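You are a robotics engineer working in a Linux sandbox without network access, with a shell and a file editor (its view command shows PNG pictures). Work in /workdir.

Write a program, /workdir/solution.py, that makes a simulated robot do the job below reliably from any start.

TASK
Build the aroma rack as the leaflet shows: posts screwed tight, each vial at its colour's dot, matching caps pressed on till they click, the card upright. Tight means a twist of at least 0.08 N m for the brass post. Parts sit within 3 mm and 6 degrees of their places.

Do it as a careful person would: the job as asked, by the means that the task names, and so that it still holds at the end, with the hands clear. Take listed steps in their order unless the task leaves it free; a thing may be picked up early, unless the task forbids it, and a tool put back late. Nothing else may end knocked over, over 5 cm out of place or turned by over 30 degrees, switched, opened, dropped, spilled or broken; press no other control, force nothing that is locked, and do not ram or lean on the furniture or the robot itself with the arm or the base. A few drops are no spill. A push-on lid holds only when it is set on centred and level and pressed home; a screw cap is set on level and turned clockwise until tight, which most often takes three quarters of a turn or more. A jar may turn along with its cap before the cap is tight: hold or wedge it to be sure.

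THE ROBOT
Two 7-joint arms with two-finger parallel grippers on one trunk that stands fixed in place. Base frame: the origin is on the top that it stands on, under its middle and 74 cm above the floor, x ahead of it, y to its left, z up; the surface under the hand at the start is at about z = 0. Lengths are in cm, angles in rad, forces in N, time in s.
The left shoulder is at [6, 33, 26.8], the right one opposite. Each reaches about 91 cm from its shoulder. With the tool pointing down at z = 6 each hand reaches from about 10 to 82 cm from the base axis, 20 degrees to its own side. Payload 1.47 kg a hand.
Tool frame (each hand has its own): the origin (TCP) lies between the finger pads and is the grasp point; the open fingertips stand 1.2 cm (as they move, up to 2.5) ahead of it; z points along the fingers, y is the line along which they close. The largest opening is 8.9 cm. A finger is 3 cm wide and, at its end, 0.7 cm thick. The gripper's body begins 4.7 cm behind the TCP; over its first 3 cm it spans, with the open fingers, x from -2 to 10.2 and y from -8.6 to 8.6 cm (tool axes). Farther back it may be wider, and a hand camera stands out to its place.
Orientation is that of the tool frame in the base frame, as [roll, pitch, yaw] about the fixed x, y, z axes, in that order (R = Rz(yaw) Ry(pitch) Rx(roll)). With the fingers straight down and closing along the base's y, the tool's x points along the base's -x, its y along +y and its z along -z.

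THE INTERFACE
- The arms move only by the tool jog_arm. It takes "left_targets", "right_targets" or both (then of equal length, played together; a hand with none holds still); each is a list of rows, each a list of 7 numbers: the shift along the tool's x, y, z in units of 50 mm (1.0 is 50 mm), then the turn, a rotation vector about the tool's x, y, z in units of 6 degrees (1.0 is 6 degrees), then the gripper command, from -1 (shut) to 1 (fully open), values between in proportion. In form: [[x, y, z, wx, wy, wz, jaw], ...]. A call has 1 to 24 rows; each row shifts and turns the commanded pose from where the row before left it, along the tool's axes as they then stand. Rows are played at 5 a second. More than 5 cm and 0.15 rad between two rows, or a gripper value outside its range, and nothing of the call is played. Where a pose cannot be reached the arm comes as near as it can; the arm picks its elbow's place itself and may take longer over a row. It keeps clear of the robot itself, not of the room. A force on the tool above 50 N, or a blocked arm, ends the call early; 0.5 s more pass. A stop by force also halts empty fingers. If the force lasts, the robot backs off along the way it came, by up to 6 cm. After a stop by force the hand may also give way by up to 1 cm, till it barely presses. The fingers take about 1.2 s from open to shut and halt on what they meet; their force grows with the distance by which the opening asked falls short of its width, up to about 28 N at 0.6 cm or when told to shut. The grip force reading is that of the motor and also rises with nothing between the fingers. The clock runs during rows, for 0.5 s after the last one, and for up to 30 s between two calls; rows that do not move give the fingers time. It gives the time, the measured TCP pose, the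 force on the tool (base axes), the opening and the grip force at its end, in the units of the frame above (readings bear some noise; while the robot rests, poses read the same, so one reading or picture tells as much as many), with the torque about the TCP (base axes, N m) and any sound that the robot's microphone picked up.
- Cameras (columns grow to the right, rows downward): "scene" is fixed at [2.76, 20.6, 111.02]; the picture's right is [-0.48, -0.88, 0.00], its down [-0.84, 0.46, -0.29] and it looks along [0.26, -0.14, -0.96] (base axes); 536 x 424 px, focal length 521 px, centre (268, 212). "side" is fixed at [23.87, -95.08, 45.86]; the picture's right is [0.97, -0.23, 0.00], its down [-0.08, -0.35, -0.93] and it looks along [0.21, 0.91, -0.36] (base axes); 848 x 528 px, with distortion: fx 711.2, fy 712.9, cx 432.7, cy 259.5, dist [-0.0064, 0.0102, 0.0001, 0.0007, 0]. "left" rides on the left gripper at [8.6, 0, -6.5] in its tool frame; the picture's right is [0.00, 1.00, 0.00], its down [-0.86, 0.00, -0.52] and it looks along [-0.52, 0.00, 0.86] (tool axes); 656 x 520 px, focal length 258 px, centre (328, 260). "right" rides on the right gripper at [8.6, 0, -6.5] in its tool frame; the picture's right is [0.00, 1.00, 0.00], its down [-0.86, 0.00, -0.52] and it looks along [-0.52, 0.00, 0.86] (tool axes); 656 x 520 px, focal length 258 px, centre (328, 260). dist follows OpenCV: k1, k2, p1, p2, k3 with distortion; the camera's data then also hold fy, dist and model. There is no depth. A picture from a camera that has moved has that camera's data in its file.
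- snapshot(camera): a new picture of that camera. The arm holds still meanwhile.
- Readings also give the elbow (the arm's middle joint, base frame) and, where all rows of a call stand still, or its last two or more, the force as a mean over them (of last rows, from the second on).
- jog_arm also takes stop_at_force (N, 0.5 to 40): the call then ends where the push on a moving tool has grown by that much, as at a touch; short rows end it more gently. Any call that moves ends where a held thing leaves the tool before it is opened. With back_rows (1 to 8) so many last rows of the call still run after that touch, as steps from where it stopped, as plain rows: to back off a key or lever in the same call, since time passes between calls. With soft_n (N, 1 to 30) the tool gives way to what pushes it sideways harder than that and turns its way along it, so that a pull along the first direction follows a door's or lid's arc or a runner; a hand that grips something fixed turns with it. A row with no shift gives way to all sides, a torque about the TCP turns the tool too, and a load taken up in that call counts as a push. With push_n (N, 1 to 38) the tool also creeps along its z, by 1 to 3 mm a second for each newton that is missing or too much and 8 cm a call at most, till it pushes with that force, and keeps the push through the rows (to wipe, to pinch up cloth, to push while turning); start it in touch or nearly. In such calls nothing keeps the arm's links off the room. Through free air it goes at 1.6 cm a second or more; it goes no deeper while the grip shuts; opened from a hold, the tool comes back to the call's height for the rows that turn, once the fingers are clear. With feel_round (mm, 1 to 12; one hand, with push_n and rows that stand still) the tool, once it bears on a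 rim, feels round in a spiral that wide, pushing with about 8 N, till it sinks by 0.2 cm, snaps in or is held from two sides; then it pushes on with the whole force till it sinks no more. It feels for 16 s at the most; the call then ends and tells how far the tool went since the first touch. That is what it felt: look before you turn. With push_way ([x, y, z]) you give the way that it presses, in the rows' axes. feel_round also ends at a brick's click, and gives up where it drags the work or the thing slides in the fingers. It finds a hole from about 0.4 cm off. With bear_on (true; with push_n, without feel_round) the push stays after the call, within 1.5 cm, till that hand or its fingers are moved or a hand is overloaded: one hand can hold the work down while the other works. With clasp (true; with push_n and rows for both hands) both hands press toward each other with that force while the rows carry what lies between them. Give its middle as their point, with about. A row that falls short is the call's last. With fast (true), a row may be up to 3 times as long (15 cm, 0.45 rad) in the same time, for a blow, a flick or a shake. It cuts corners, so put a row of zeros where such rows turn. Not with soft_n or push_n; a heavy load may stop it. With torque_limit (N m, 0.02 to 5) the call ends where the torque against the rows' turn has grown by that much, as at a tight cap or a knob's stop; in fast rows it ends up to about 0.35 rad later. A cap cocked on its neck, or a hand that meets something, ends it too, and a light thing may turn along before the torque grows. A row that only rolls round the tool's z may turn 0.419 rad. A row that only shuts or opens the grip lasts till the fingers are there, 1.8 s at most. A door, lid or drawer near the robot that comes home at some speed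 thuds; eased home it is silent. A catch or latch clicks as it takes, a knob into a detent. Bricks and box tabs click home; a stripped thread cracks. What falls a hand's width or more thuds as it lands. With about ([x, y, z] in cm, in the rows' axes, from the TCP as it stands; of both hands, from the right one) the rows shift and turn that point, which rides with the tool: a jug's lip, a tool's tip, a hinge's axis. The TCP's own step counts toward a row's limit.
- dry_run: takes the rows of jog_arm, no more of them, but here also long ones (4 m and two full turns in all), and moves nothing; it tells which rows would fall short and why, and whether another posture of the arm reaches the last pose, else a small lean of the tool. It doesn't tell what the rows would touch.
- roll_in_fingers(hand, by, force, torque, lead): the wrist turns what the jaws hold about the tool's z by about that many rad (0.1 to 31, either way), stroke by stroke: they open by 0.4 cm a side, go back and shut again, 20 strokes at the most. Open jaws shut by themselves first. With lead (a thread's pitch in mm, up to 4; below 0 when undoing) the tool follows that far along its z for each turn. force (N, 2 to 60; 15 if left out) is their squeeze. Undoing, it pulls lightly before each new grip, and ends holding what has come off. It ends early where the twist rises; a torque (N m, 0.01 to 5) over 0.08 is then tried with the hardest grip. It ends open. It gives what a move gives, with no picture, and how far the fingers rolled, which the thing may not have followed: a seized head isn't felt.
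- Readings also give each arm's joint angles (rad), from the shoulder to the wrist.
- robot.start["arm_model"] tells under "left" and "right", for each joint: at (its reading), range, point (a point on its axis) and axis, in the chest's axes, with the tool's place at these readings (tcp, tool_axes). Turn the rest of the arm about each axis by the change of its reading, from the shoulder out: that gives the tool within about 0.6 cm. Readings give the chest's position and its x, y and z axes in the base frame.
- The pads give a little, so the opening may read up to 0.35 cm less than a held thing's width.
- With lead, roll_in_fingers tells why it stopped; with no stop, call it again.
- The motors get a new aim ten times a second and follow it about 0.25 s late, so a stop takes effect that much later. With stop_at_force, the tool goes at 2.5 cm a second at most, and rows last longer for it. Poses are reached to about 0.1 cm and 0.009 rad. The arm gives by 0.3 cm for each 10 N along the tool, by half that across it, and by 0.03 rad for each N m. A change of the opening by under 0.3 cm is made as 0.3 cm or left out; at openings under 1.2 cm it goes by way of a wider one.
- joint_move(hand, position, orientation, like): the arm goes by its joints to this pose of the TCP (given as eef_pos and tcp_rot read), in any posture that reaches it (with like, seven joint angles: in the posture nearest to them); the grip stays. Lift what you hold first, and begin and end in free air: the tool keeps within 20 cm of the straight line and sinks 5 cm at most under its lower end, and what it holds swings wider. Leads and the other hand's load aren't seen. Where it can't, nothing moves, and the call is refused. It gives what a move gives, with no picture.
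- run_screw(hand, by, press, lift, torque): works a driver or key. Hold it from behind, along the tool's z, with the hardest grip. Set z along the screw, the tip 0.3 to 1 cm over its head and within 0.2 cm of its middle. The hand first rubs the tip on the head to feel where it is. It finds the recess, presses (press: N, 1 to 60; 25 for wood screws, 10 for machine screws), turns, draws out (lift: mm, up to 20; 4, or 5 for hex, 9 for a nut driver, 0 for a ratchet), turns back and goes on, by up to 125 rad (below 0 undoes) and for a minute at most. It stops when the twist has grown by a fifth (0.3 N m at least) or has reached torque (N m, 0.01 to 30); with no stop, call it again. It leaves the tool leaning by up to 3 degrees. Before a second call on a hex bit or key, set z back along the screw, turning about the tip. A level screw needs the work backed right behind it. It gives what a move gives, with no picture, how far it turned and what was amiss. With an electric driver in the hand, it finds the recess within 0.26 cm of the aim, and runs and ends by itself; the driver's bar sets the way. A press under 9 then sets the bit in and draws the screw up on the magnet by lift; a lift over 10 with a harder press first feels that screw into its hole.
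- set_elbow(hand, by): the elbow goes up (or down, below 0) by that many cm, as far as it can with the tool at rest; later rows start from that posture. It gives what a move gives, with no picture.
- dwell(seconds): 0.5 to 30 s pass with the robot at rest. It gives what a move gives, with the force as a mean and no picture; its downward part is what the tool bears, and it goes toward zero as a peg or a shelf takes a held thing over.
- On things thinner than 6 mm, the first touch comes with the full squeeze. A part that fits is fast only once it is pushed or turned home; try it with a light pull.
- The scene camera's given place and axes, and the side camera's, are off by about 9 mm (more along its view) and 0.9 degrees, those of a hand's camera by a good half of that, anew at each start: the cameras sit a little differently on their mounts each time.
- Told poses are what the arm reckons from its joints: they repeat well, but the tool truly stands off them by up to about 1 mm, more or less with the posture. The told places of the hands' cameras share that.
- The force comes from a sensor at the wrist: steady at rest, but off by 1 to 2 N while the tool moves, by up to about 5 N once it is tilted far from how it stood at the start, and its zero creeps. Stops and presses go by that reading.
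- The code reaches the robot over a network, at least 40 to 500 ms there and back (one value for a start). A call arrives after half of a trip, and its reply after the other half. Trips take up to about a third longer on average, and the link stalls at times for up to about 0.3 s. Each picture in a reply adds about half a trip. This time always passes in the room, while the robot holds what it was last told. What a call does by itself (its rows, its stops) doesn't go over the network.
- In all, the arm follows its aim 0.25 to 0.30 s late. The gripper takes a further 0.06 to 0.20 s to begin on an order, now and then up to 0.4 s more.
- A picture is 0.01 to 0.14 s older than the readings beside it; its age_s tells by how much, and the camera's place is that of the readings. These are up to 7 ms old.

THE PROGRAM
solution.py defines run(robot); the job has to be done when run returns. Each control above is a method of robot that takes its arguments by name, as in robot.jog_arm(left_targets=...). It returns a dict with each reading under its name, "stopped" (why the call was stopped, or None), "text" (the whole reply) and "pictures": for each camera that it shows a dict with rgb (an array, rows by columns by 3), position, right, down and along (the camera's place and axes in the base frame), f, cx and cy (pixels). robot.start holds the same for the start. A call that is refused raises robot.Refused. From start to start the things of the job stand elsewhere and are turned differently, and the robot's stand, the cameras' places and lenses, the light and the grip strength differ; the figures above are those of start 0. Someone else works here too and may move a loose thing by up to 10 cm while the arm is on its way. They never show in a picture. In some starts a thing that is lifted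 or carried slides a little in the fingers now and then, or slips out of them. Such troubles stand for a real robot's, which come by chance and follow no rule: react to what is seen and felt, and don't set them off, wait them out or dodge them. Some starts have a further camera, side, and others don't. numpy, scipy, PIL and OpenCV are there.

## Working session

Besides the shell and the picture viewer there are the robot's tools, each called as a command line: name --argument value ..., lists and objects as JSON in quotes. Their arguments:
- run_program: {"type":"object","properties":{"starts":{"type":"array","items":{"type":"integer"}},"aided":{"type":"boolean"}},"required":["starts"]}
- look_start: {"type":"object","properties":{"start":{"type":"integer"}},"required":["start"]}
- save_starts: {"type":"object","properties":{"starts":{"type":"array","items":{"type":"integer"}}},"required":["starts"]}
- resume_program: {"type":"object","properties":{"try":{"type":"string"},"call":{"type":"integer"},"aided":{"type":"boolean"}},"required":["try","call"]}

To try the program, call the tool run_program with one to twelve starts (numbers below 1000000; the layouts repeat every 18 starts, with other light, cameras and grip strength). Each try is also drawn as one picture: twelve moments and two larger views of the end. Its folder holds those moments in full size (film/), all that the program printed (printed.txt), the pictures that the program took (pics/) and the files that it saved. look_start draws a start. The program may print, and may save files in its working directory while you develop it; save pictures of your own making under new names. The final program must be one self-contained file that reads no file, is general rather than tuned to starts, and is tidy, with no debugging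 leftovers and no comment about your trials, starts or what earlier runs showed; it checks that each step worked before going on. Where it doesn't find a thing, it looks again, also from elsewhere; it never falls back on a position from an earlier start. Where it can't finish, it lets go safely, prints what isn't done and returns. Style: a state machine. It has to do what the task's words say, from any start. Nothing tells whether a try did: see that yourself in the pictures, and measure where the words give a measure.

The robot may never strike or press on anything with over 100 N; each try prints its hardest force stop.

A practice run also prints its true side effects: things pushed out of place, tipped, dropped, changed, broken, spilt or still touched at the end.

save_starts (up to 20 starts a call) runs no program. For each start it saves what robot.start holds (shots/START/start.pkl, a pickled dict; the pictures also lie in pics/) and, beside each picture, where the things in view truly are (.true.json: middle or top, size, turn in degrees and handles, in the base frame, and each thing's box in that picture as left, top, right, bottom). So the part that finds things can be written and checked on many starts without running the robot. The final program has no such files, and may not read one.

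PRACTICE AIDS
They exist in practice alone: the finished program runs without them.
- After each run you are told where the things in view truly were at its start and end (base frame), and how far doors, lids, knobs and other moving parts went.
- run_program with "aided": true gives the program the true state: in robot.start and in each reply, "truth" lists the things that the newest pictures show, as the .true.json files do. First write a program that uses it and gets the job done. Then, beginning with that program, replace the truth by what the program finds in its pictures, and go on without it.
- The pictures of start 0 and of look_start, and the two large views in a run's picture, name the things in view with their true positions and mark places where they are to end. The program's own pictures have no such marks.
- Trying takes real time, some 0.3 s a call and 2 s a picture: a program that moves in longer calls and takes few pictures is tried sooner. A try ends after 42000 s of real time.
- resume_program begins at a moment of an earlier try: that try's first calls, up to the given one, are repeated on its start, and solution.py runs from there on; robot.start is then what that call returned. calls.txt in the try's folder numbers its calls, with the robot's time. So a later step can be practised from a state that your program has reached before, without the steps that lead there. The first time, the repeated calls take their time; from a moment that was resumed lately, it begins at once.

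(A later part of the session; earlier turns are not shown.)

```bash
cd /workdir; python3 -c "
import pickle,json,glob
for s in range(18):
    th={}
    print('=====',s)
    d=pickle.load(open(f'shots/{s}/start.pkl','rb'))
    print(d['left_eef_pos'],d['right_eef_pos'],d['left_tcp_rot'],d['right_tcp_rot'],list(d['pictures']), d['pictures']['scene']['position'])
    for f in glob.glob(f'shots/{s}/pics/*.true.json'):
        for t in json.load(open(f))['things']:
            th[(t['name'],tuple(t['centre']))]=t
    for k in sorted(th):
        t=th[k]
        print('  ',t['name'],t['centre'],t['size'],t['yaw'],t['tilt'],t['foot_top_z'],{a:b for a,b in t.items() if a not in('name','centre','size','yaw','tilt','foot_top_z','box')} or '')
"
```

```text
===== 0
[38.5, 25.7, 34.35] [46.17, -3.29, 36.05] [-3.142, 0.0, 3.14] [3.142, 0.0, 3.14] ['scene', 'right', 'left', 'side'] [  2.76  20.6  111.02]
   aroma rack base [22.7, 6.3, 2.6] [38.0, 7.8, 3.4] 86.0 0 [0.9, 4.3] 
   beige work board [34.1, 7.8, 1.6] [80.0, 32.0, 3.1] -91.0 0 [0.0, 3.1] 
   black vial cap [23.0, -22.4, 1.8] [2.7, 2.7, 1.8] 154.0 0 [0.9, 2.8] 
   brass post [19.1, 32.6, 1.7] [1.6, 1.6, 5.6] 119.0 90 [0.7, 2.6] 
   brass post [23.6, -17.0, 3.7] [1.6, 1.6, 5.6] -91.0 0 [0.9, 6.5] 
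   cherry vial [32.0, 32.9, 5.8] [2.4, 2.4, 9.7] -91.0 0 [0.9, 10.6] 
   green vial cap [35.4, -26.7, 1.8] [2.7, 2.7, 1.8] -6.0 0 [0.9, 2.8] 
   holed rail [43.6, 14.7, 1.4] [28.0, 4.0, 0.9] 56.0 0 [0.9, 1.8] 
   key card [43.0, -20.3, 5.4] [7.0, 0.3, 9.0] -91.0 0 [0.9, 9.9] 
   lemon vial [29.2, 39.9, 5.8] [2.4, 2.4, 9.7] -91.0 0 [0.9, 10.6] 
   mint vial [39.0, 32.7, 5.8] [2.4, 2.4, 9.7] -91.0 0 [0.9, 10.6] 
   pepper vial [36.2, 39.8, 5.8] [2.4, 2.4, 9.7] -91.0 0 [0.9, 10.6] 
   purple vial cap [40.0, -14.9, 1.8] [2.7, 2.7, 1.8] 88.0 0 [0.9, 2.8] 
   red vial cap [26.2, -29.2, 1.8] [2.7, 2.7, 1.8] 84.0 0 [0.9, 2.8] 
   violet vial [22.2, 40.1, 5.8] [2.4, 2.4, 9.7] -91.0 0 [0.9, 10.6] 
   yellow vial cap [31.0, -19.2, 1.8] [2.7, 2.7, 1.8] 133.0 0 [0.9, 2.8] 
===== 1
[40.58, 22.36, 27.42] [38.07, -9.22, 32.49] [-3.14, 0.002, -3.142] [-3.142, 0.001, -3.141] ['scene', 'right', 'left', 'side'] [  7.22  24.27 110.12]
   aroma rack base [15.1, 0.4, 2.6] [38.0, 7.8, 3.4] 98.0 0 [0.9, 4.3] 
   beige work board [29.3, 1.3, 1.6] [80.0, 32.0, 3.1] -91.0 0 [0.0, 3.1] 
   black vial cap [17.5, -35.0, 1.8] [2.7, 2.7, 1.8] 111.0 0 [0.9, 2.8] 
   brass post [9.0, -21.3, 0.8] [1.6, 1.6, 5.6] -86.0 90 [0.0, 1.6] 
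   brass post [9.7, 24.0, 0.8] [1.6, 1.6, 5.6] 116.0 90 [0.0, 1.6] 
   cherry vial [27.1, 26.3, 5.8] [2.4, 2.4, 9.7] -91.0 0 [0.9, 10.6] 
   green vial cap [30.5, -30.7, 1.8] [2.7, 2.7, 1.8] -91.0 0 [0.9, 2.8] 
   holed rail [44.7, 11.6, 1.4] [28.0, 4.0, 0.9] -44.0 0 [0.9, 1.8] 
   key card [38.5, -26.8, 5.4] [7.0, 0.3, 9.0] -91.0 0 [0.9, 9.9] 
   lemon vial [24.2, 33.4, 5.8] [2.4, 2.4, 9.7] -91.0 0 [0.9, 10.6] 
   mint vial [34.1, 26.3, 5.8] [2.4, 2.4, 9.7] -91.0 0 [0.9, 10.6] 
   pepper vial [31.2, 33.3, 5.8] [2.4, 2.4, 9.7] -91.0 0 [0.9, 10.6] 
   purple vial cap [33.1, -23.7, 1.8] [2.7, 2.7, 1.8] -91.0 0 [0.9, 2.8] 
   red vial cap [22.9, -32.0, 1.8] [2.7, 2.7, 1.8] 49.0 0 [0.9, 2.8] 
   violet vial [17.2, 33.4, 5.8] [2.4, 2.4, 9.7] -91.0 0 [0.9, 10.6] 
   yellow vial cap [26.6, -23.7, 1.8] [2.7, 2.7, 1.8] -91.0 0 [0.9, 2.8] 
===== 2
[54.51, 33.26, 26.78] [37.68, -10.66, 33.65] [3.14, 0.002, -3.142] [-3.14, -0.002, -3.142] ['scene', 'right', 'left', 'side'] [ 10.55   2.89 113.43]
   aroma rack base [20.4, 2.2, 2.6] [38.0, 7.8, 3.4] -90.0 0 [0.9, 4.3] 
   beige work board [30.7, 2.2, 1.6] [80.0, 32.0, 3.1] -90.0 0 [0.0, 3.1] 
   black vial cap [23.3, -34.0, 1.8] [2.7, 2.7, 1.8] 88.0 0 [0.9, 2.8] 
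   brass post [12.4, 23.0, 0.8] [1.6, 1.6, 5.6] -87.0 90 [0.0, 1.6] 
   brass post [16.3, -24.1, 1.7] [1.6, 1.6, 5.6] -144.0 90 [0.9, 2.5] 
   cherry vial [28.2, 27.2, 5.8] [2.4, 2.4, 9.7] -90.0 0 [0.9, 10.6] 
   green vial cap [37.0, -27.5, 1.8] [2.7, 2.7, 1.8] -33.0 0 [0.9, 2.8] 
   holed rail [42.2, -9.0, 1.4] [28.0, 4.0, 0.9] 178.0 0 [0.9, 1.8] 
   key card [40.2, -25.8, 5.4] [7.0, 0.3, 9.0] -90.0 0 [0.9, 9.9] 
   lemon vial [25.2, 34.2, 5.8] [2.4, 2.4, 9.7] -90.0 0 [0.9, 10.6] 
   mint vial [35.2, 27.2, 5.8] [2.4, 2.4, 9.7] -90.0 0 [0.9, 10.6] 
   pepper vial [32.2, 34.2, 5.8] [2.4, 2.4, 9.7] -90.0 0 [0.9, 10.6] 
   purple vial cap [34.7, -22.8, 1.8] [2.7, 2.7, 1.8] -90.0 0 [0.9, 2.8] 
   red vial cap [25.2, -29.8, 1.8] [2.7, 2.7, 1.8] -90.0 0 [0.9, 2.8] 
   violet vial [18.2, 34.2, 5.8] [2.4, 2.4, 9.7] -90.0 0 [0.9, 10.6] 
   yellow vial cap [27.6, -24.3, 1.8] [2.7, 2.7, 1.8] 103.0 0 [0.9, 2.8] 
===== 3
[35.23, 17.15, 33.98] [45.31, -9.43, 26.14] [3.142, 0.0, -3.14] [-3.141, 0.0, 3.142] ['scene', 'right', 'left', 'side'] [-10.36   8.32 109.27]
   aroma rack base [20.4, 2.2, 2.6] [38.0, 7.8, 3.4] -90.0 0 [0.9, 4.3] 
   beige work board [30.7, 2.2, 1.6] [80.0, 32.0, 3.1] -90.0 0 [0.0, 3.1] 
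   black vial cap [18.2, -29.8, 1.8] [2.7, 2.7, 1.8] -90.0 0 [0.9, 2.8] 
   brass post [12.8, 24.7, 1.1] [1.6, 1.6, 5.6] -145.0 103 [-0.3, 2.5] 
   brass post [21.3, -19.5, 1.7] [1.6, 1.6, 5.6] 150.0 90 [0.9, 2.5] 
   cherry vial [28.2, 27.2, 5.8] [2.4, 2.4, 9.7] -90.0 0 [0.9, 10.6] 
   green vial cap [30.4, -33.8, 1.8] [2.7, 2.7, 1.8] 11.0 0 [0.9, 2.8] 
   holed rail [33.0, -1.2, 1.4] [28.0, 4.0, 0.9] 85.0 0 [0.9, 1.8] 
   key card [40.2, -25.8, 5.4] [7.0, 0.3, 9.0] -90.0 0 [0.9, 9.9] 
   lemon vial [25.2, 34.2, 5.8] [2.4, 2.4, 9.7] -90.0 0 [0.9, 10.6] 
   mint vial [35.2, 27.2, 5.8] [2.4, 2.4, 9.7] -90.0 0 [0.9, 10.6] 
   pepper vial [32.2, 34.2, 5.8] [2.4, 2.4, 9.7] -90.0 0 [0.9, 10.6] 
   purple vial cap [32.6, -26.1, 1.8] [2.7, 2.7, 1.8] -67.0 0 [0.9, 2.8] 
   red vial cap [25.2, -29.8, 1.8] [2.7, 2.7, 1.8] -90.0 0 [0.9, 2.8] 
   violet vial [18.2, 34.2, 5.8] [2.4, 2.4, 9.7] -90.0 0 [0.9, 10.6] 
   yellow vial cap [26.1, -21.6, 1.8] [2.7, 2.7, 1.8] -93.0 0 [0.9, 2.8] 
===== 4
[44.4, 13.09, 28.7] [41.85, -25.59, 32.08] [-3.141, -0.002, -3.141] [3.142, 0.002, 3.14] ['scene', 'right', 'left', 'side'] [  5.95 -30.47 114.69]
   aroma rack base [18.9, -3.2, 2.6] [38.0, 7.8, 3.4] -89.0 0 [0.9, 4.3] 
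   beige work board [34.8, -2.3, 1.6] [80.0, 32.0, 3.1] -89.0 0 [0.0, 3.1] 
   black vial cap [22.9, -34.5, 1.8] [2.7, 2.7, 1.8] -89.0 0 [0.9, 2.8] 
   brass post [19.8, 19.3, 1.7] [1.6, 1.6, 5.6] -130.0 90 [0.9, 2.5] 
   brass post [23.2, -29.2, 1.7] [1.6, 1.6, 5.6] -53.0 90 [0.9, 2.5] 
   cherry vial [31.8, 22.6, 5.8] [2.4, 2.4, 9.7] -89.0 0 [0.9, 10.6] 
   green vial cap [41.4, -33.5, 1.8] [2.7, 2.7, 1.8] -13.0 0 [0.9, 2.8] 
   holed rail [35.4, 5.8, 1.4] [28.0, 4.0, 0.9] -107.0 0 [0.9, 1.8] 
   key card [44.8, -30.1, 5.4] [7.0, 0.3, 9.0] -89.0 0 [0.9, 9.9] 
   lemon vial [28.7, 29.6, 5.8] [2.4, 2.4, 9.7] -89.0 0 [0.9, 10.6] 
   mint vial [38.8, 22.8, 5.8] [2.4, 2.4, 9.7] -89.0 0 [0.9, 10.6] 
   pepper vial [35.7, 29.7, 5.8] [2.4, 2.4, 9.7] -89.0 0 [0.9, 10.6] 
   purple vial cap [39.3, -27.2, 1.8] [2.7, 2.7, 1.8] -89.0 0 [0.9, 2.8] 
   red vial cap [28.9, -37.9, 1.8] [2.7, 2.7, 1.8] 83.0 0 [0.9, 2.8] 
   violet vial [21.7, 29.4, 5.8] [2.4, 2.4, 9.7] -89.0 0 [0.9, 10.6] 
   yellow vial cap [31.9, -20.6, 1.8] [2.7, 2.7, 1.8] -105.0 0 [0.9, 2.8] 
===== 5
[38.99, 3.84, 31.41] [34.67, -30.67, 34.29] [-3.142, 0.0, -3.141] [-3.141, 0.0, 3.14] ['scene', 'right', 'left', 'side'] [ -1.74 -43.48 104.85]
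   aroma rack base [20.4, -7.8, 2.6] [38.0, 7.8, 3.4] -90.0 0 [0.9, 4.3] 
   beige work board [30.7, -7.8, 1.6] [80.0, 32.0, 3.1] -90.0 0 [0.0, 3.1] 
   black vial cap [18.2, -39.8, 1.8] [2.7, 2.7, 1.8] -90.0 0 [0.9, 2.8] 
   brass post [10.9, 14.3, 0.8] [1.6, 1.6, 5.6] 102.0 90 [0.0, 1.6] 
   brass post [21.2, -35.9, 1.7] [1.6, 1.6, 5.6] -32.0 90 [0.6, 2.8] 
   cherry vial [28.2, 17.2, 5.8] [2.4, 2.4, 9.7] -90.0 0 [0.9, 10.6] 
   green vial cap [36.4, -39.8, 1.8] [2.7, 2.7, 1.8] -91.0 0 [0.9, 2.8] 
   holed rail [41.1, 2.6, 1.4] [28.0, 4.0, 0.9] 139.0 0 [0.9, 1.8] 
   key card [40.2, -35.8, 5.4] [7.0, 0.3, 9.0] -90.0 0 [0.9, 9.9] 
   lemon vial [25.2, 24.2, 5.8] [2.4, 2.4, 9.7] -90.0 0 [0.9, 10.6] 
   mint vial [35.2, 17.2, 5.8] [2.4, 2.4, 9.7] -90.0 0 [0.9, 10.6] 
   pepper vial [32.2, 24.2, 5.8] [2.4, 2.4, 9.7] -90.0 0 [0.9, 10.6] 
   purple vial cap [36.5, -34.6, 1.8] [2.7, 2.7, 1.8] 64.0 0 [0.9, 2.8] 
   red vial cap [25.3, -44.1, 1.8] [2.7, 2.7, 1.8] -147.0 0 [0.9, 2.8] 
   violet vial [18.2, 24.2, 5.8] [2.4, 2.4, 9.7] -90.0 0 [0.9, 10.6] 
   yellow vial cap [27.4, -34.1, 1.8] [2.7, 2.7, 1.8] 100.0 0 [0.9, 2.8] 
===== 6
[38.44, 7.37, 33.4] [38.77, -25.23, 33.34] [3.141, 0.0, -3.142] [3.141, 0.0, -3.141] ['scene', 'right', 'left', 'side'] [  0.23   0.37 110.65]
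   aroma rack base [12.0, -1.0, 2.4] [38.0, 7.8, 3.4] -92.0 8 [0.0, 4.8] 
   beige work board [29.7, -6.8, 1.6] [80.0, 32.0, 3.1] -89.0 0 [0.0, 3.1] 
   black vial cap [-5.0, -32.4, 0.9] [2.7, 2.7, 1.8] -50.0 0 [0.0, 1.9] 
   brass post [19.3, 18.0, 3.7] [1.6, 1.6, 5.6] -89.0 0 [0.9, 6.5] 
   brass post [22.6, -33.9, 1.7] [1.6, 1.6, 5.6] 136.0 90 [0.7, 2.6] 
   cherry vial [26.8, 18.1, 5.8] [2.4, 2.4, 9.7] -89.0 0 [0.9, 10.6] 
   green vial cap [33.6, -41.7, 1.8] [2.7, 2.7, 1.8] 127.0 0 [0.9, 2.8] 
   holed rail [45.8, -5.1, 1.3] [28.0, 4.0, 0.9] -160.0 4 [0.0, 2.7] 
   key card [39.7, -34.7, 5.4] [7.0, 0.3, 9.0] -89.0 0 [0.9, 9.9] 
   lemon vial [23.6, 25.1, 5.8] [2.4, 2.4, 9.7] -89.0 0 [0.9, 10.6] 
   mint vial [33.8, 18.2, 5.8] [2.4, 2.4, 9.7] -89.0 0 [0.9, 10.6] 
   pepper vial [30.6, 25.2, 5.8] [2.4, 2.4, 9.7] -89.0 0 [0.9, 10.6] 
   purple vial cap [34.1, -31.8, 1.8] [2.7, 2.7, 1.8] -89.0 0 [0.9, 2.8] 
   red vial cap [25.2, -43.6, 1.8] [2.7, 2.7, 1.8] -53.0 0 [0.9, 2.8] 
   violet vial [16.6, 25.0, 5.8] [2.4, 2.4, 9.7] -89.0 0 [0.9, 10.6] 
   yellow vial cap [26.1, -25.9, 1.8] [2.7, 2.7, 1.8] 0.0 0 [0.9, 2.8] 
===== 7
[38.84, 4.99, 27.77] [43.66, -36.44, 30.26] [-3.14, 0.002, 3.14] [-3.141, -0.001, -3.141] ['scene', 'right', 'left', 'side'] [  7.13 -50.51 110.94]
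   aroma rack base [15.6, -6.8, 2.3] [38.0, 7.8, 3.4] -102.0 4 [0.0, 4.6] 
   aroma rack leaflet [62.7, -51.8, 13.3] [42.0, 19.3, 26.5] -90.0 0 [0.0, 26.5] 
   black vial cap [9.0, -43.2, 0.9] [2.7, 2.7, 1.8] 92.0 0 [0.0, 1.9] 
   brass post [17.5, -31.0, 0.8] [1.6, 1.6, 5.6] -81.0 90 [0.0, 1.6] 
   brass post [26.4, 9.0, 1.7] [1.6, 1.6, 5.6] -71.0 90 [0.7, 2.6] 
   cherry vial [33.2, 12.2, 5.8] [2.4, 2.4, 9.7] -90.0 0 [0.9, 10.6] 
   green vial cap [37.1, -43.0, 1.8] [2.7, 2.7, 1.8] 73.0 0 [0.9, 2.8] 
   holed rail [49.8, -5.2, 1.4] [28.0, 4.0, 0.9] -121.0 0 [0.9, 1.8] 
   key card [45.2, -40.8, 5.4] [7.0, 0.3, 9.0] -90.0 0 [0.9, 9.9] 
   lemon vial [30.2, 19.2, 5.8] [2.4, 2.4, 9.7] -90.0 0 [0.9, 10.6] 
   mint vial [40.2, 12.2, 5.8] [2.4, 2.4, 9.7] -90.0 0 [0.9, 10.6] 
   pepper vial [37.2, 19.2, 5.8] [2.4, 2.4, 9.7] -90.0 0 [0.9, 10.6] 
   purple vial cap [39.7, -37.8, 1.8] [2.7, 2.7, 1.8] -90.0 0 [0.9, 2.8] 
   red vial cap [30.2, -44.8, 1.8] [2.7, 2.7, 1.8] -90.0 0 [0.9, 2.8] 
   violet vial [23.2, 19.2, 5.8] [2.4, 2.4, 9.7] -90.0 0 [0.9, 10.6] 
   yellow vial cap [34.8, -35.0, 1.8] [2.7, 2.7, 1.8] 51.0 0 [0.9, 2.8] 
===== 8
[45.62, 31.14, 26.65] [37.51, -11.24, 33.62] [3.141, -0.002, 3.142] [3.141, 0.0, -3.142] ['scene', 'right', 'left', 'side'] [-21.12   1.81 145.64]
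   aroma rack base [15.5, 3.7, 2.6] [38.0, 7.8, 3.4] 104.0 0 [0.9, 4.3] 
   beige work board [30.7, 2.2, 1.6] [80.0, 32.0, 3.1] -90.0 0 [0.0, 3.1] 
   black vial cap [17.2, -28.6, 1.8] [2.7, 2.7, 1.8] 1.0 0 [0.9, 2.8] 
   brass post [9.6, -23.5, 0.8] [1.6, 1.6, 5.6] 3.0 90 [-0.3, 1.9] 
   brass post [18.0, 28.5, 1.7] [1.6, 1.6, 5.6] 113.0 90 [0.9, 2.5] 
   cherry vial [28.2, 27.2, 5.8] [2.4, 2.4, 9.7] -90.0 0 [0.9, 10.6] 
   green vial cap [32.2, -29.8, 1.8] [2.7, 2.7, 1.8] -90.0 0 [0.9, 2.8] 
   holed rail [32.9, -4.9, 1.4] [28.0, 4.0, 0.9] -77.0 0 [0.9, 1.8] 
   key card [40.2, -25.8, 5.4] [7.0, 0.3, 9.0] -90.0 0 [0.9, 9.9] 
   lemon vial [25.2, 34.2, 5.8] [2.4, 2.4, 9.7] -90.0 0 [0.9, 10.6] 
   mint vial [35.2, 27.2, 5.8] [2.4, 2.4, 9.7] -90.0 0 [0.9, 10.6] 
   pepper vial [32.2, 34.2, 5.8] [2.4, 2.4, 9.7] -90.0 0 [0.9, 10.6] 
   purple vial cap [34.7, -22.8, 1.8] [2.7, 2.7, 1.8] -90.0 0 [0.9, 2.8] 
   red vial cap [23.1, -33.2, 1.8] [2.7, 2.7, 1.8] 174.0 0 [0.9, 2.8] 
   violet vial [18.2, 34.2, 5.8] [2.4, 2.4, 9.7] -90.0 0 [0.9, 10.6] 
   yellow vial cap [26.9, -26.3, 1.8] [2.7, 2.7, 1.8] 47.0 0 [0.9, 2.8] 
===== 9
[39.9, 23.57, 33.97] [45.51, -8.59, 25.85] [3.141, 0.0, -3.14] [-3.141, 0.0, 3.14] ['scene', 'right', 'left', 'side'] [ 11.32   6.1  113.19]
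   aroma rack base [20.4, 2.2, 2.6] [38.0, 7.8, 3.4] -90.0 0 [0.9, 4.3] 
   beige work board [30.7, 2.2, 1.6] [80.0, 32.0, 3.1] -90.0 0 [0.0, 3.1] 
   black vial cap [18.2, -29.8, 1.8] [2.7, 2.7, 1.8] -90.0 0 [0.9, 2.8] 
   brass post [12.0, -19.6, 1.0] [1.6, 1.6, 5.6] 138.0 86 [-0.1, 2.1] 
   brass post [12.2, 22.8, 0.8] [1.6, 1.6, 5.6] 115.0 90 [0.0, 1.6] 
   cherry vial [28.2, 27.2, 5.8] [2.4, 2.4, 9.7] -90.0 0 [0.9, 10.6] 
   green vial cap [32.3, -32.4, 1.8] [2.7, 2.7, 1.8] -148.0 0 [0.9, 2.8] 
   holed rail [46.7, 12.6, 1.4] [28.0, 4.0, 0.9] 40.0 4 [0.0, 2.7] 
   key card [40.2, -25.8, 5.4] [7.0, 0.3, 9.0] -90.0 0 [0.9, 9.9] 
   lemon vial [25.2, 34.2, 5.8] [2.4, 2.4, 9.7] -90.0 0 [0.9, 10.6] 
   mint vial [35.2, 27.2, 5.8] [2.4, 2.4, 9.7] -90.0 0 [0.9, 10.6] 
   pepper vial [32.2, 34.2, 5.8] [2.4, 2.4, 9.7] -90.0 0 [0.9, 10.6] 
   purple vial cap [34.7, -22.8, 1.8] [2.7, 2.7, 1.8] -90.0 0 [0.9, 2.8] 
   red vial cap [25.2, -29.8, 1.8] [2.7, 2.7, 1.8] -90.0 0 [0.9, 2.8] 
   violet vial [18.2, 34.2, 5.8] [2.4, 2.4, 9.7] -90.0 0 [0.9, 10.6] 
   yellow vial cap [28.0, -25.4, 1.8] [2.7, 2.7, 1.8] 23.0 0 [0.9, 2.8] 
===== 10
[40.66, 22.05, 25.67] [37.6, -10.98, 35.0] [-3.14, 0.002, -3.141] [3.141, 0.002, -3.14] ['scene', 'right', 'left', 'side'] [ -2.62  14.   108.63]
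   aroma rack base [20.4, 2.2, 2.6] [38.0, 7.8, 3.4] -90.0 0 [0.9, 4.3] 
   beige work board [30.7, 2.2, 1.6] [80.0, 32.0, 3.1] -90.0 0 [0.0, 3.1] 
   black vial cap [18.2, -29.8, 1.8] [2.7, 2.7, 1.8] -90.0 0 [0.9, 2.8] 
   brass post [18.0, -25.4, 1.7] [1.6, 1.6, 5.6] -98.0 90 [0.9, 2.5] 
   brass post [19.9, 23.8, 1.7] [1.6, 1.6, 5.6] 144.0 90 [0.9, 2.5] 
   cherry vial [28.2, 27.2, 5.8] [2.4, 2.4, 9.7] -90.0 0 [0.9, 10.6] 
   green vial cap [34.8, -31.8, 1.8] [2.7, 2.7, 1.8] 132.0 0 [0.9, 2.8] 
   holed rail [43.8, 3.5, 1.4] [28.0, 4.0, 0.9] -128.0 0 [0.9, 1.8] 
   key card [40.2, -25.8, 5.4] [7.0, 0.3, 9.0] -90.0 0 [0.9, 9.9] 
   lemon vial [25.2, 34.2, 5.8] [2.4, 2.4, 9.7] -90.0 0 [0.9, 10.6] 
   mint vial [35.2, 27.2, 5.8] [2.4, 2.4, 9.7] -90.0 0 [0.9, 10.6] 
   pepper vial [32.2, 34.2, 5.8] [2.4, 2.4, 9.7] -90.0 0 [0.9, 10.6] 
   purple vial cap [30.5, -25.2, 1.8] [2.7, 2.7, 1.8] 90.0 0 [0.9, 2.8] 
   red vial cap [22.9, -31.4, 1.8] [2.7, 2.7, 1.8] 132.0 0 [0.9, 2.8] 
   violet vial [18.2, 34.2, 5.8] [2.4, 2.4, 9.7] -90.0 0 [0.9, 10.6] 
   yellow vial cap [28.0, -20.2, 1.8] [2.7, 2.7, 1.8] -29.0 0 [0.9, 2.8] 
===== 11
[36.38, 14.59, 31.11] [41.89, -19.67, 27.41] [3.14, -0.002, 3.14] [3.14, 0.0, 3.14] ['scene', 'right', 'left', 'side'] [  2.08 -21.34 145.76]
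   aroma rack base [18.9, -2.1, 2.6] [38.0, 7.8, 3.4] -118.0 4 [0.0, 5.1] 
   beige work board [35.7, -2.8, 1.6] [80.0, 32.0, 3.1] -90.0 0 [0.0, 3.1] 
   black vial cap [25.6, -36.0, 1.8] [2.7, 2.7, 1.8] -130.0 0 [0.9, 2.8] 
   brass post [21.2, 21.8, 1.7] [1.6, 1.6, 5.6] 180.0 90 [0.9, 2.5] 
   brass post [27.6, -24.7, 1.7] [1.6, 1.6, 5.6] -123.0 90 [0.9, 2.5] 
   cherry vial [33.2, 22.2, 5.8] [2.4, 2.4, 9.7] -90.0 0 [0.9, 10.6] 
   green vial cap [41.8, -35.1, 1.8] [2.7, 2.7, 1.8] 153.0 0 [0.9, 2.8] 
   holed rail [52.7, -13.8, 1.3] [28.0, 4.0, 0.9] 176.0 3 [0.0, 2.6] 
   key card [45.2, -30.8, 5.4] [7.0, 0.3, 9.0] -90.0 0 [0.9, 9.9] 
   lemon vial [30.2, 29.2, 5.8] [2.4, 2.4, 9.7] -90.0 0 [0.9, 10.6] 
   mint vial [40.2, 22.2, 5.8] [2.4, 2.4, 9.7] -90.0 0 [0.9, 10.6] 
   pepper vial [37.2, 29.2, 5.8] [2.4, 2.4, 9.7] -90.0 0 [0.9, 10.6] 
   purple vial cap [40.0, -26.7, 1.8] [2.7, 2.7, 1.8] 163.0 0 [0.9, 2.8] 
   red vial cap [30.2, -34.8, 1.8] [2.7, 2.7, 1.8] -90.0 0 [0.9, 2.8] 
   violet vial [23.2, 29.2, 5.8] [2.4, 2.4, 9.7] -90.0 0 [0.9, 10.6] 
   yellow vial cap [34.5, -29.9, 1.8] [2.7, 2.7, 1.8] -72.0 0 [0.9, 2.8] 
===== 12
[38.21, 8.61, 31.86] [39.09, -24.66, 27.81] [-3.14, 0.002, 3.14] [3.138, -0.004, 3.14] ['scene', 'right', 'left', 'side'] [ -4.41   4.93 109.48]
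   aroma rack base [19.5, -6.9, 2.6] [38.0, 7.8, 3.4] -90.0 0 [0.9, 4.3] 
   aroma rack leaflet [57.7, -44.0, 13.3] [42.0, 19.3, 26.5] -89.0 0 [0.0, 26.5] 
   black vial cap [17.4, -38.9, 1.8] [2.7, 2.7, 1.8] -90.0 0 [0.9, 2.8] 
   brass post [9.8, 13.9, 0.8] [1.6, 1.6, 5.6] 61.0 90 [0.0, 1.6] 
   brass post [19.2, -35.0, 1.7] [1.6, 1.6, 5.6] -34.0 90 [0.9, 2.5] 
   cherry vial [27.3, 18.1, 5.8] [2.4, 2.4, 9.7] -90.0 0 [0.9, 10.6] 
   green vial cap [34.7, -40.1, 1.8] [2.7, 2.7, 1.8] -2.0 0 [0.9, 2.8] 
   holed rail [38.2, -13.7, 1.4] [28.0, 4.0, 0.9] 110.0 0 [0.9, 1.8] 
   key card [39.4, -34.8, 5.4] [7.0, 0.3, 9.0] -90.0 0 [0.9, 9.9] 
   lemon vial [24.3, 25.1, 5.8] [2.4, 2.4, 9.7] -90.0 0 [0.9, 10.6] 
   mint vial [34.3, 18.2, 5.8] [2.4, 2.4, 9.7] -90.0 0 [0.9, 10.6] 
   pepper vial [31.3, 25.1, 5.8] [2.4, 2.4, 9.7] -90.0 0 [0.9, 10.6] 
   purple vial cap [34.8, -34.5, 1.8] [2.7, 2.7, 1.8] 9.0 0 [0.9, 2.8] 
   red vial cap [24.8, -41.5, 1.8] [2.7, 2.7, 1.8] -176.0 0 [0.9, 2.8] 
   violet vial [17.3, 25.1, 5.8] [2.4, 2.4, 9.7] -90.0 0 [0.9, 10.6] 
   yellow vial cap [27.1, -23.0, 1.8] [2.7, 2.7, 1.8] -81.0 0 [0.9, 2.8] 
===== 13
[37.36, 11.72, 31.57] [35.08, -17.4, 35.99] [3.141, 0.0, -3.142] [3.142, 0.0, 3.142] ['scene', 'right', 'left', 'side'] [  6.81 -17.16 117.26]
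   aroma rack base [14.0, 0.3, 1.7] [38.0, 7.8, 3.4] 91.0 0 [0.0, 3.4] 
   beige work board [35.7, -2.8, 1.6] [80.0, 32.0, 3.1] -90.0 0 [0.0, 3.1] 
   black vial cap [25.0, -38.3, 1.8] [2.7, 2.7, 1.8] -156.0 0 [0.9, 2.8] 
   brass post [23.7, -24.7, 1.7] [1.6, 1.6, 5.6] -113.0 90 [0.7, 2.6] 
   brass post [28.5, 24.2, 1.7] [1.6, 1.6, 5.6] 166.0 90 [0.7, 2.6] 
   cherry vial [33.2, 22.2, 5.8] [2.4, 2.4, 9.7] -90.0 0 [0.9, 10.6] 
   green vial cap [37.4, -40.3, 1.8] [2.7, 2.7, 1.8] -45.0 0 [0.9, 2.8] 
   holed rail [39.0, -8.5, 1.4] [28.0, 4.0, 0.9] -69.0 0 [0.9, 1.8] 
   key card [45.2, -30.8, 5.4] [7.0, 0.3, 9.0] -90.0 0 [0.9, 9.9] 
   lemon vial [30.2, 29.2, 5.8] [2.4, 2.4, 9.7] -90.0 0 [0.9, 10.6] 
   mint vial [40.2, 22.2, 5.8] [2.4, 2.4, 9.7] -90.0 0 [0.9, 10.6] 
   pepper vial [37.2, 29.2, 5.8] [2.4, 2.4, 9.7] -90.0 0 [0.9, 10.6] 
   purple vial cap [39.7, -27.8, 1.8] [2.7, 2.7, 1.8] -90.0 0 [0.9, 2.8] 
   red vial cap [30.2, -34.8, 1.8] [2.7, 2.7, 1.8] -90.0 0 [0.9, 2.8] 
   violet vial [23.2, 29.2, 5.8] [2.4, 2.4, 9.7] -90.0 0 [0.9, 10.6] 
   yellow vial cap [34.9, -31.6, 1.8] [2.7, 2.7, 1.8] 142.0 0 [0.9, 2.8] 
===== 14
[36.44, 14.32, 35.47] [35.87, -15.77, 35.84] [-3.142, 0.0, -3.141] [-3.142, 0.0, -3.14] ['scene', 'right', 'left', 'side'] [  3.95 -10.   114.93]
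   aroma rack base [19.3, 1.1, 2.6] [38.0, 7.8, 3.4] -90.0 0 [0.9, 4.3] 
   beige work board [29.6, 1.1, 1.6] [80.0, 32.0, 3.1] -90.0 0 [0.0, 3.1] 
   black vial cap [18.5, -29.2, 1.8] [2.7, 2.7, 1.8] 46.0 0 [0.9, 2.8] 
   brass post [11.3, 23.4, 1.1] [1.6, 1.6, 5.6] -180.0 105 [-0.4, 2.7] 
   brass post [16.9, -23.2, 1.7] [1.6, 1.6, 5.6] 51.0 90 [0.9, 2.5] 
   cherry vial [27.0, 26.1, 5.8] [2.4, 2.4, 9.7] -90.0 0 [0.9, 10.6] 
   green vial cap [35.6, -34.4, 1.8] [2.7, 2.7, 1.8] -47.0 0 [0.9, 2.8] 
   holed rail [34.1, 0.0, 1.4] [28.0, 4.0, 0.9] 75.0 0 [0.9, 1.8] 
   key card [39.2, -26.8, 5.4] [7.0, 0.3, 9.0] -90.0 0 [0.9, 9.9] 
   lemon vial [24.0, 33.1, 5.8] [2.4, 2.4, 9.7] -90.0 0 [0.9, 10.6] 
   mint vial [34.0, 26.1, 5.8] [2.4, 2.4, 9.7] -90.0 0 [0.9, 10.6] 
   pepper vial [31.0, 33.1, 5.8] [2.4, 2.4, 9.7] -90.0 0 [0.9, 10.6] 
   purple vial cap [35.0, -24.2, 1.8] [2.7, 2.7, 1.8] -173.0 0 [0.9, 2.8] 
   red vial cap [22.2, -34.0, 1.8] [2.7, 2.7, 1.8] 1.0 0 [0.9, 2.8] 
   violet vial [17.0, 33.1, 5.8] [2.4, 2.4, 9.7] -90.0 0 [0.9, 10.6] 
   yellow vial cap [26.7, -21.5, 1.8] [2.7, 2.7, 1.8] 62.0 0 [0.9, 2.8] 
===== 15
[36.23, 36.73, 31.2] [45.83, -6.5, 25.82] [3.14, 0.0, -3.141] [3.141, 0.0, -3.141] ['scene', 'right', 'left', 'side'] [  4.28  -2.71 112.61]
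   aroma rack base [21.1, 7.5, 2.6] [38.0, 7.8, 3.4] 82.0 0 [0.9, 4.3] 
   beige work board [35.7, 7.2, 1.6] [80.0, 32.0, 3.1] -90.0 0 [0.0, 3.1] 
   black vial cap [24.5, -30.0, 1.8] [2.7, 2.7, 1.8] -152.0 0 [0.9, 2.8] 
   brass post [15.7, -13.5, 0.8] [1.6, 1.6, 5.6] -34.0 90 [-0.3, 1.9] 
   brass post [18.2, 30.7, 1.4] [1.6, 1.6, 5.6] -180.0 77 [0.0, 2.8] 
   cherry vial [33.2, 32.2, 5.8] [2.4, 2.4, 9.7] -90.0 0 [0.9, 10.6] 
   green vial cap [39.6, -25.2, 1.8] [2.7, 2.7, 1.8] 82.0 0 [0.9, 2.8] 
   holed rail [47.9, 18.7, 1.4] [28.0, 4.0, 0.9] -157.0 0 [0.9, 1.8] 
   key card [45.2, -20.8, 5.4] [7.0, 0.3, 9.0] -90.0 0 [0.9, 9.9] 
   lemon vial [30.2, 39.2, 5.8] [2.4, 2.4, 9.7] -90.0 0 [0.9, 10.6] 
   mint vial [40.2, 32.2, 5.8] [2.4, 2.4, 9.7] -90.0 0 [0.9, 10.6] 
   pepper vial [37.2, 39.2, 5.8] [2.4, 2.4, 9.7] -90.0 0 [0.9, 10.6] 
   purple vial cap [41.5, -16.9, 1.8] [2.7, 2.7, 1.8] 104.0 0 [0.9, 2.8] 
   red vial cap [30.2, -24.8, 1.8] [2.7, 2.7, 1.8] -90.0 0 [0.9, 2.8] 
   violet vial [23.2, 39.2, 5.8] [2.4, 2.4, 9.7] -90.0 0 [0.9, 10.6] 
   yellow vial cap [34.9, -19.6, 1.8] [2.7, 2.7, 1.8] 56.0 0 [0.9, 2.8] 
===== 16
[21.49, 58.01, 36.06] [39.02, -3.45, 32.82] [-3.14, 0.0, 3.14] [3.142, 0.001, 3.141] ['scene', 'right', 'left', 'side'] [ 45.08 -29.81 153.31]
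   aroma rack base [13.9, 4.6, 1.7] [38.0, 7.8, 3.4] -89.0 0 [0.0, 3.4] 
   beige work board [35.7, 7.2, 1.6] [80.0, 32.0, 3.1] -90.0 0 [0.0, 3.1] 
   black vial cap [25.5, -23.2, 1.8] [2.7, 2.7, 1.8] -165.0 0 [0.9, 2.8] 
   brass post [22.0, 32.0, 1.7] [1.6, 1.6, 5.6] 145.0 90 [0.7, 2.8] 
   brass post [27.8, -16.6, 1.7] [1.6, 1.6, 5.6] -164.0 90 [0.7, 2.6] 
   cherry vial [33.2, 32.2, 5.8] [2.4, 2.4, 9.7] -90.0 0 [0.9, 10.6] 
   green vial cap [38.8, -25.6, 1.8] [2.7, 2.7, 1.8] 7.0 0 [0.9, 2.8] 
   holed rail [44.7, 11.9, 1.4] [28.0, 4.0, 0.9] -80.0 0 [0.9, 1.8] 
   key card [45.2, -20.8, 5.4] [7.0, 0.3, 9.0] -90.0 0 [0.9, 9.9] 
   lemon vial [30.2, 39.2, 5.8] [2.4, 2.4, 9.7] -90.0 0 [0.9, 10.6] 
   mint vial [40.2, 32.2, 5.8] [2.4, 2.4, 9.7] -90.0 0 [0.9, 10.6] 
   pepper vial [37.2, 39.2, 5.8] [2.4, 2.4, 9.7] -90.0 0 [0.9, 10.6] 
   purple vial cap [41.2, -15.5, 1.8] [2.7, 2.7, 1.8] -21.0 0 [0.9, 2.8] 
   red vial cap [30.2, -24.8, 1.8] [2.7, 2.7, 1.8] -90.0 0 [0.9, 2.8] 
   violet vial [23.2, 39.2, 5.8] [2.4, 2.4, 9.7] -90.0 0 [0.9, 10.6] 
   yellow vial cap [35.8, -18.5, 1.8] [2.7, 2.7, 1.8] 153.0 0 [0.9, 2.8] 
===== 17
[39.31, 24.2, 33.9] [38.28, -8.22, 30.27] [-3.141, 0.002, 3.14] [3.142, 0.002, -3.142] ['scene', 'right', 'left', 'side'] [  2.85  14.56 109.04]
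   aroma rack base [20.4, 2.2, 2.6] [38.0, 7.8, 3.4] -90.0 0 [0.9, 4.3] 
   beige work board [30.7, 2.2, 1.6] [80.0, 32.0, 3.1] -90.0 0 [0.0, 3.1] 
   black vial cap [17.7, -31.1, 1.8] [2.7, 2.7, 1.8] 38.0 0 [0.9, 2.8] 
   brass post [12.5, 24.3, 1.1] [1.6, 1.6, 5.6] -81.0 103 [-0.5, 2.7] 
   brass post [16.6, -22.5, 1.7] [1.6, 1.6, 5.6] 164.0 90 [0.7, 2.6] 
   cherry vial [28.2, 27.2, 5.8] [2.4, 2.4, 9.7] -90.0 0 [0.9, 10.6] 
   green vial cap [30.4, -31.5, 1.8] [2.7, 2.7, 1.8] 13.0 0 [0.9, 2.8] 
   holed rail [44.2, 1.6, 1.4] [28.0, 4.0, 0.9] -39.0 0 [0.9, 1.8] 
   key card [40.2, -25.8, 5.4] [7.0, 0.3, 9.0] -90.0 0 [0.9, 9.9] 
   lemon vial [25.2, 34.2, 5.8] [2.4, 2.4, 9.7] -90.0 0 [0.9, 10.6] 
   mint vial [35.2, 27.2, 5.8] [2.4, 2.4, 9.7] -90.0 0 [0.9, 10.6] 
   pepper vial [32.2, 34.2, 5.8] [2.4, 2.4, 9.7] -90.0 0 [0.9, 10.6] 
   purple vial cap [34.2, -27.1, 1.8] [2.7, 2.7, 1.8] 90.0 0 [0.9, 2.8] 
   red vial cap [24.0, -34.4, 1.8] [2.7, 2.7, 1.8] -35.0 0 [0.9, 2.8] 
   violet vial [18.2, 34.2, 5.8] [2.4, 2.4, 9.7] -90.0 0 [0.9, 10.6] 
   yellow vial cap [28.6, -26.0, 1.8] [2.7, 2.7, 1.8] -164.0 0 [0.9, 2.8] 
```

```bash
cd /workdir; mkdir -p v; python3 -c "
import cv2,numpy as np
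for k in range(3):
    ims=[cv2.imread(f'shots/{s}/pics/000_side.png') for s in range(6*k,6*k+6)]
    ims=[cv2.resize(i,(848,528)) for i in ims]
    for j,i in enumerate(ims): cv2.putText(i,str(6*k+j),(10,40),0,1.3,(0,0,255),3)
    cv2.imwrite(f'v/side{k}.png',np.vstack([np.hstack(ims[2*j:2*j+2]) for j in range(3)]))
im=cv2.imread('shots/0/pics/000_side.png')
cv2.imwrite('v/a.png',cv2.resize(im[120:528,490:848],None,fx=3,fy=3,interpolation=cv2.INTER_CUBIC))
cv2.imwrite('v/b.png',cv2.resize(im[160:460,220:540],None,fx=4,fy=4,interpolation=cv2.INTER_CUBIC))
"
```

```text
(no output)
```

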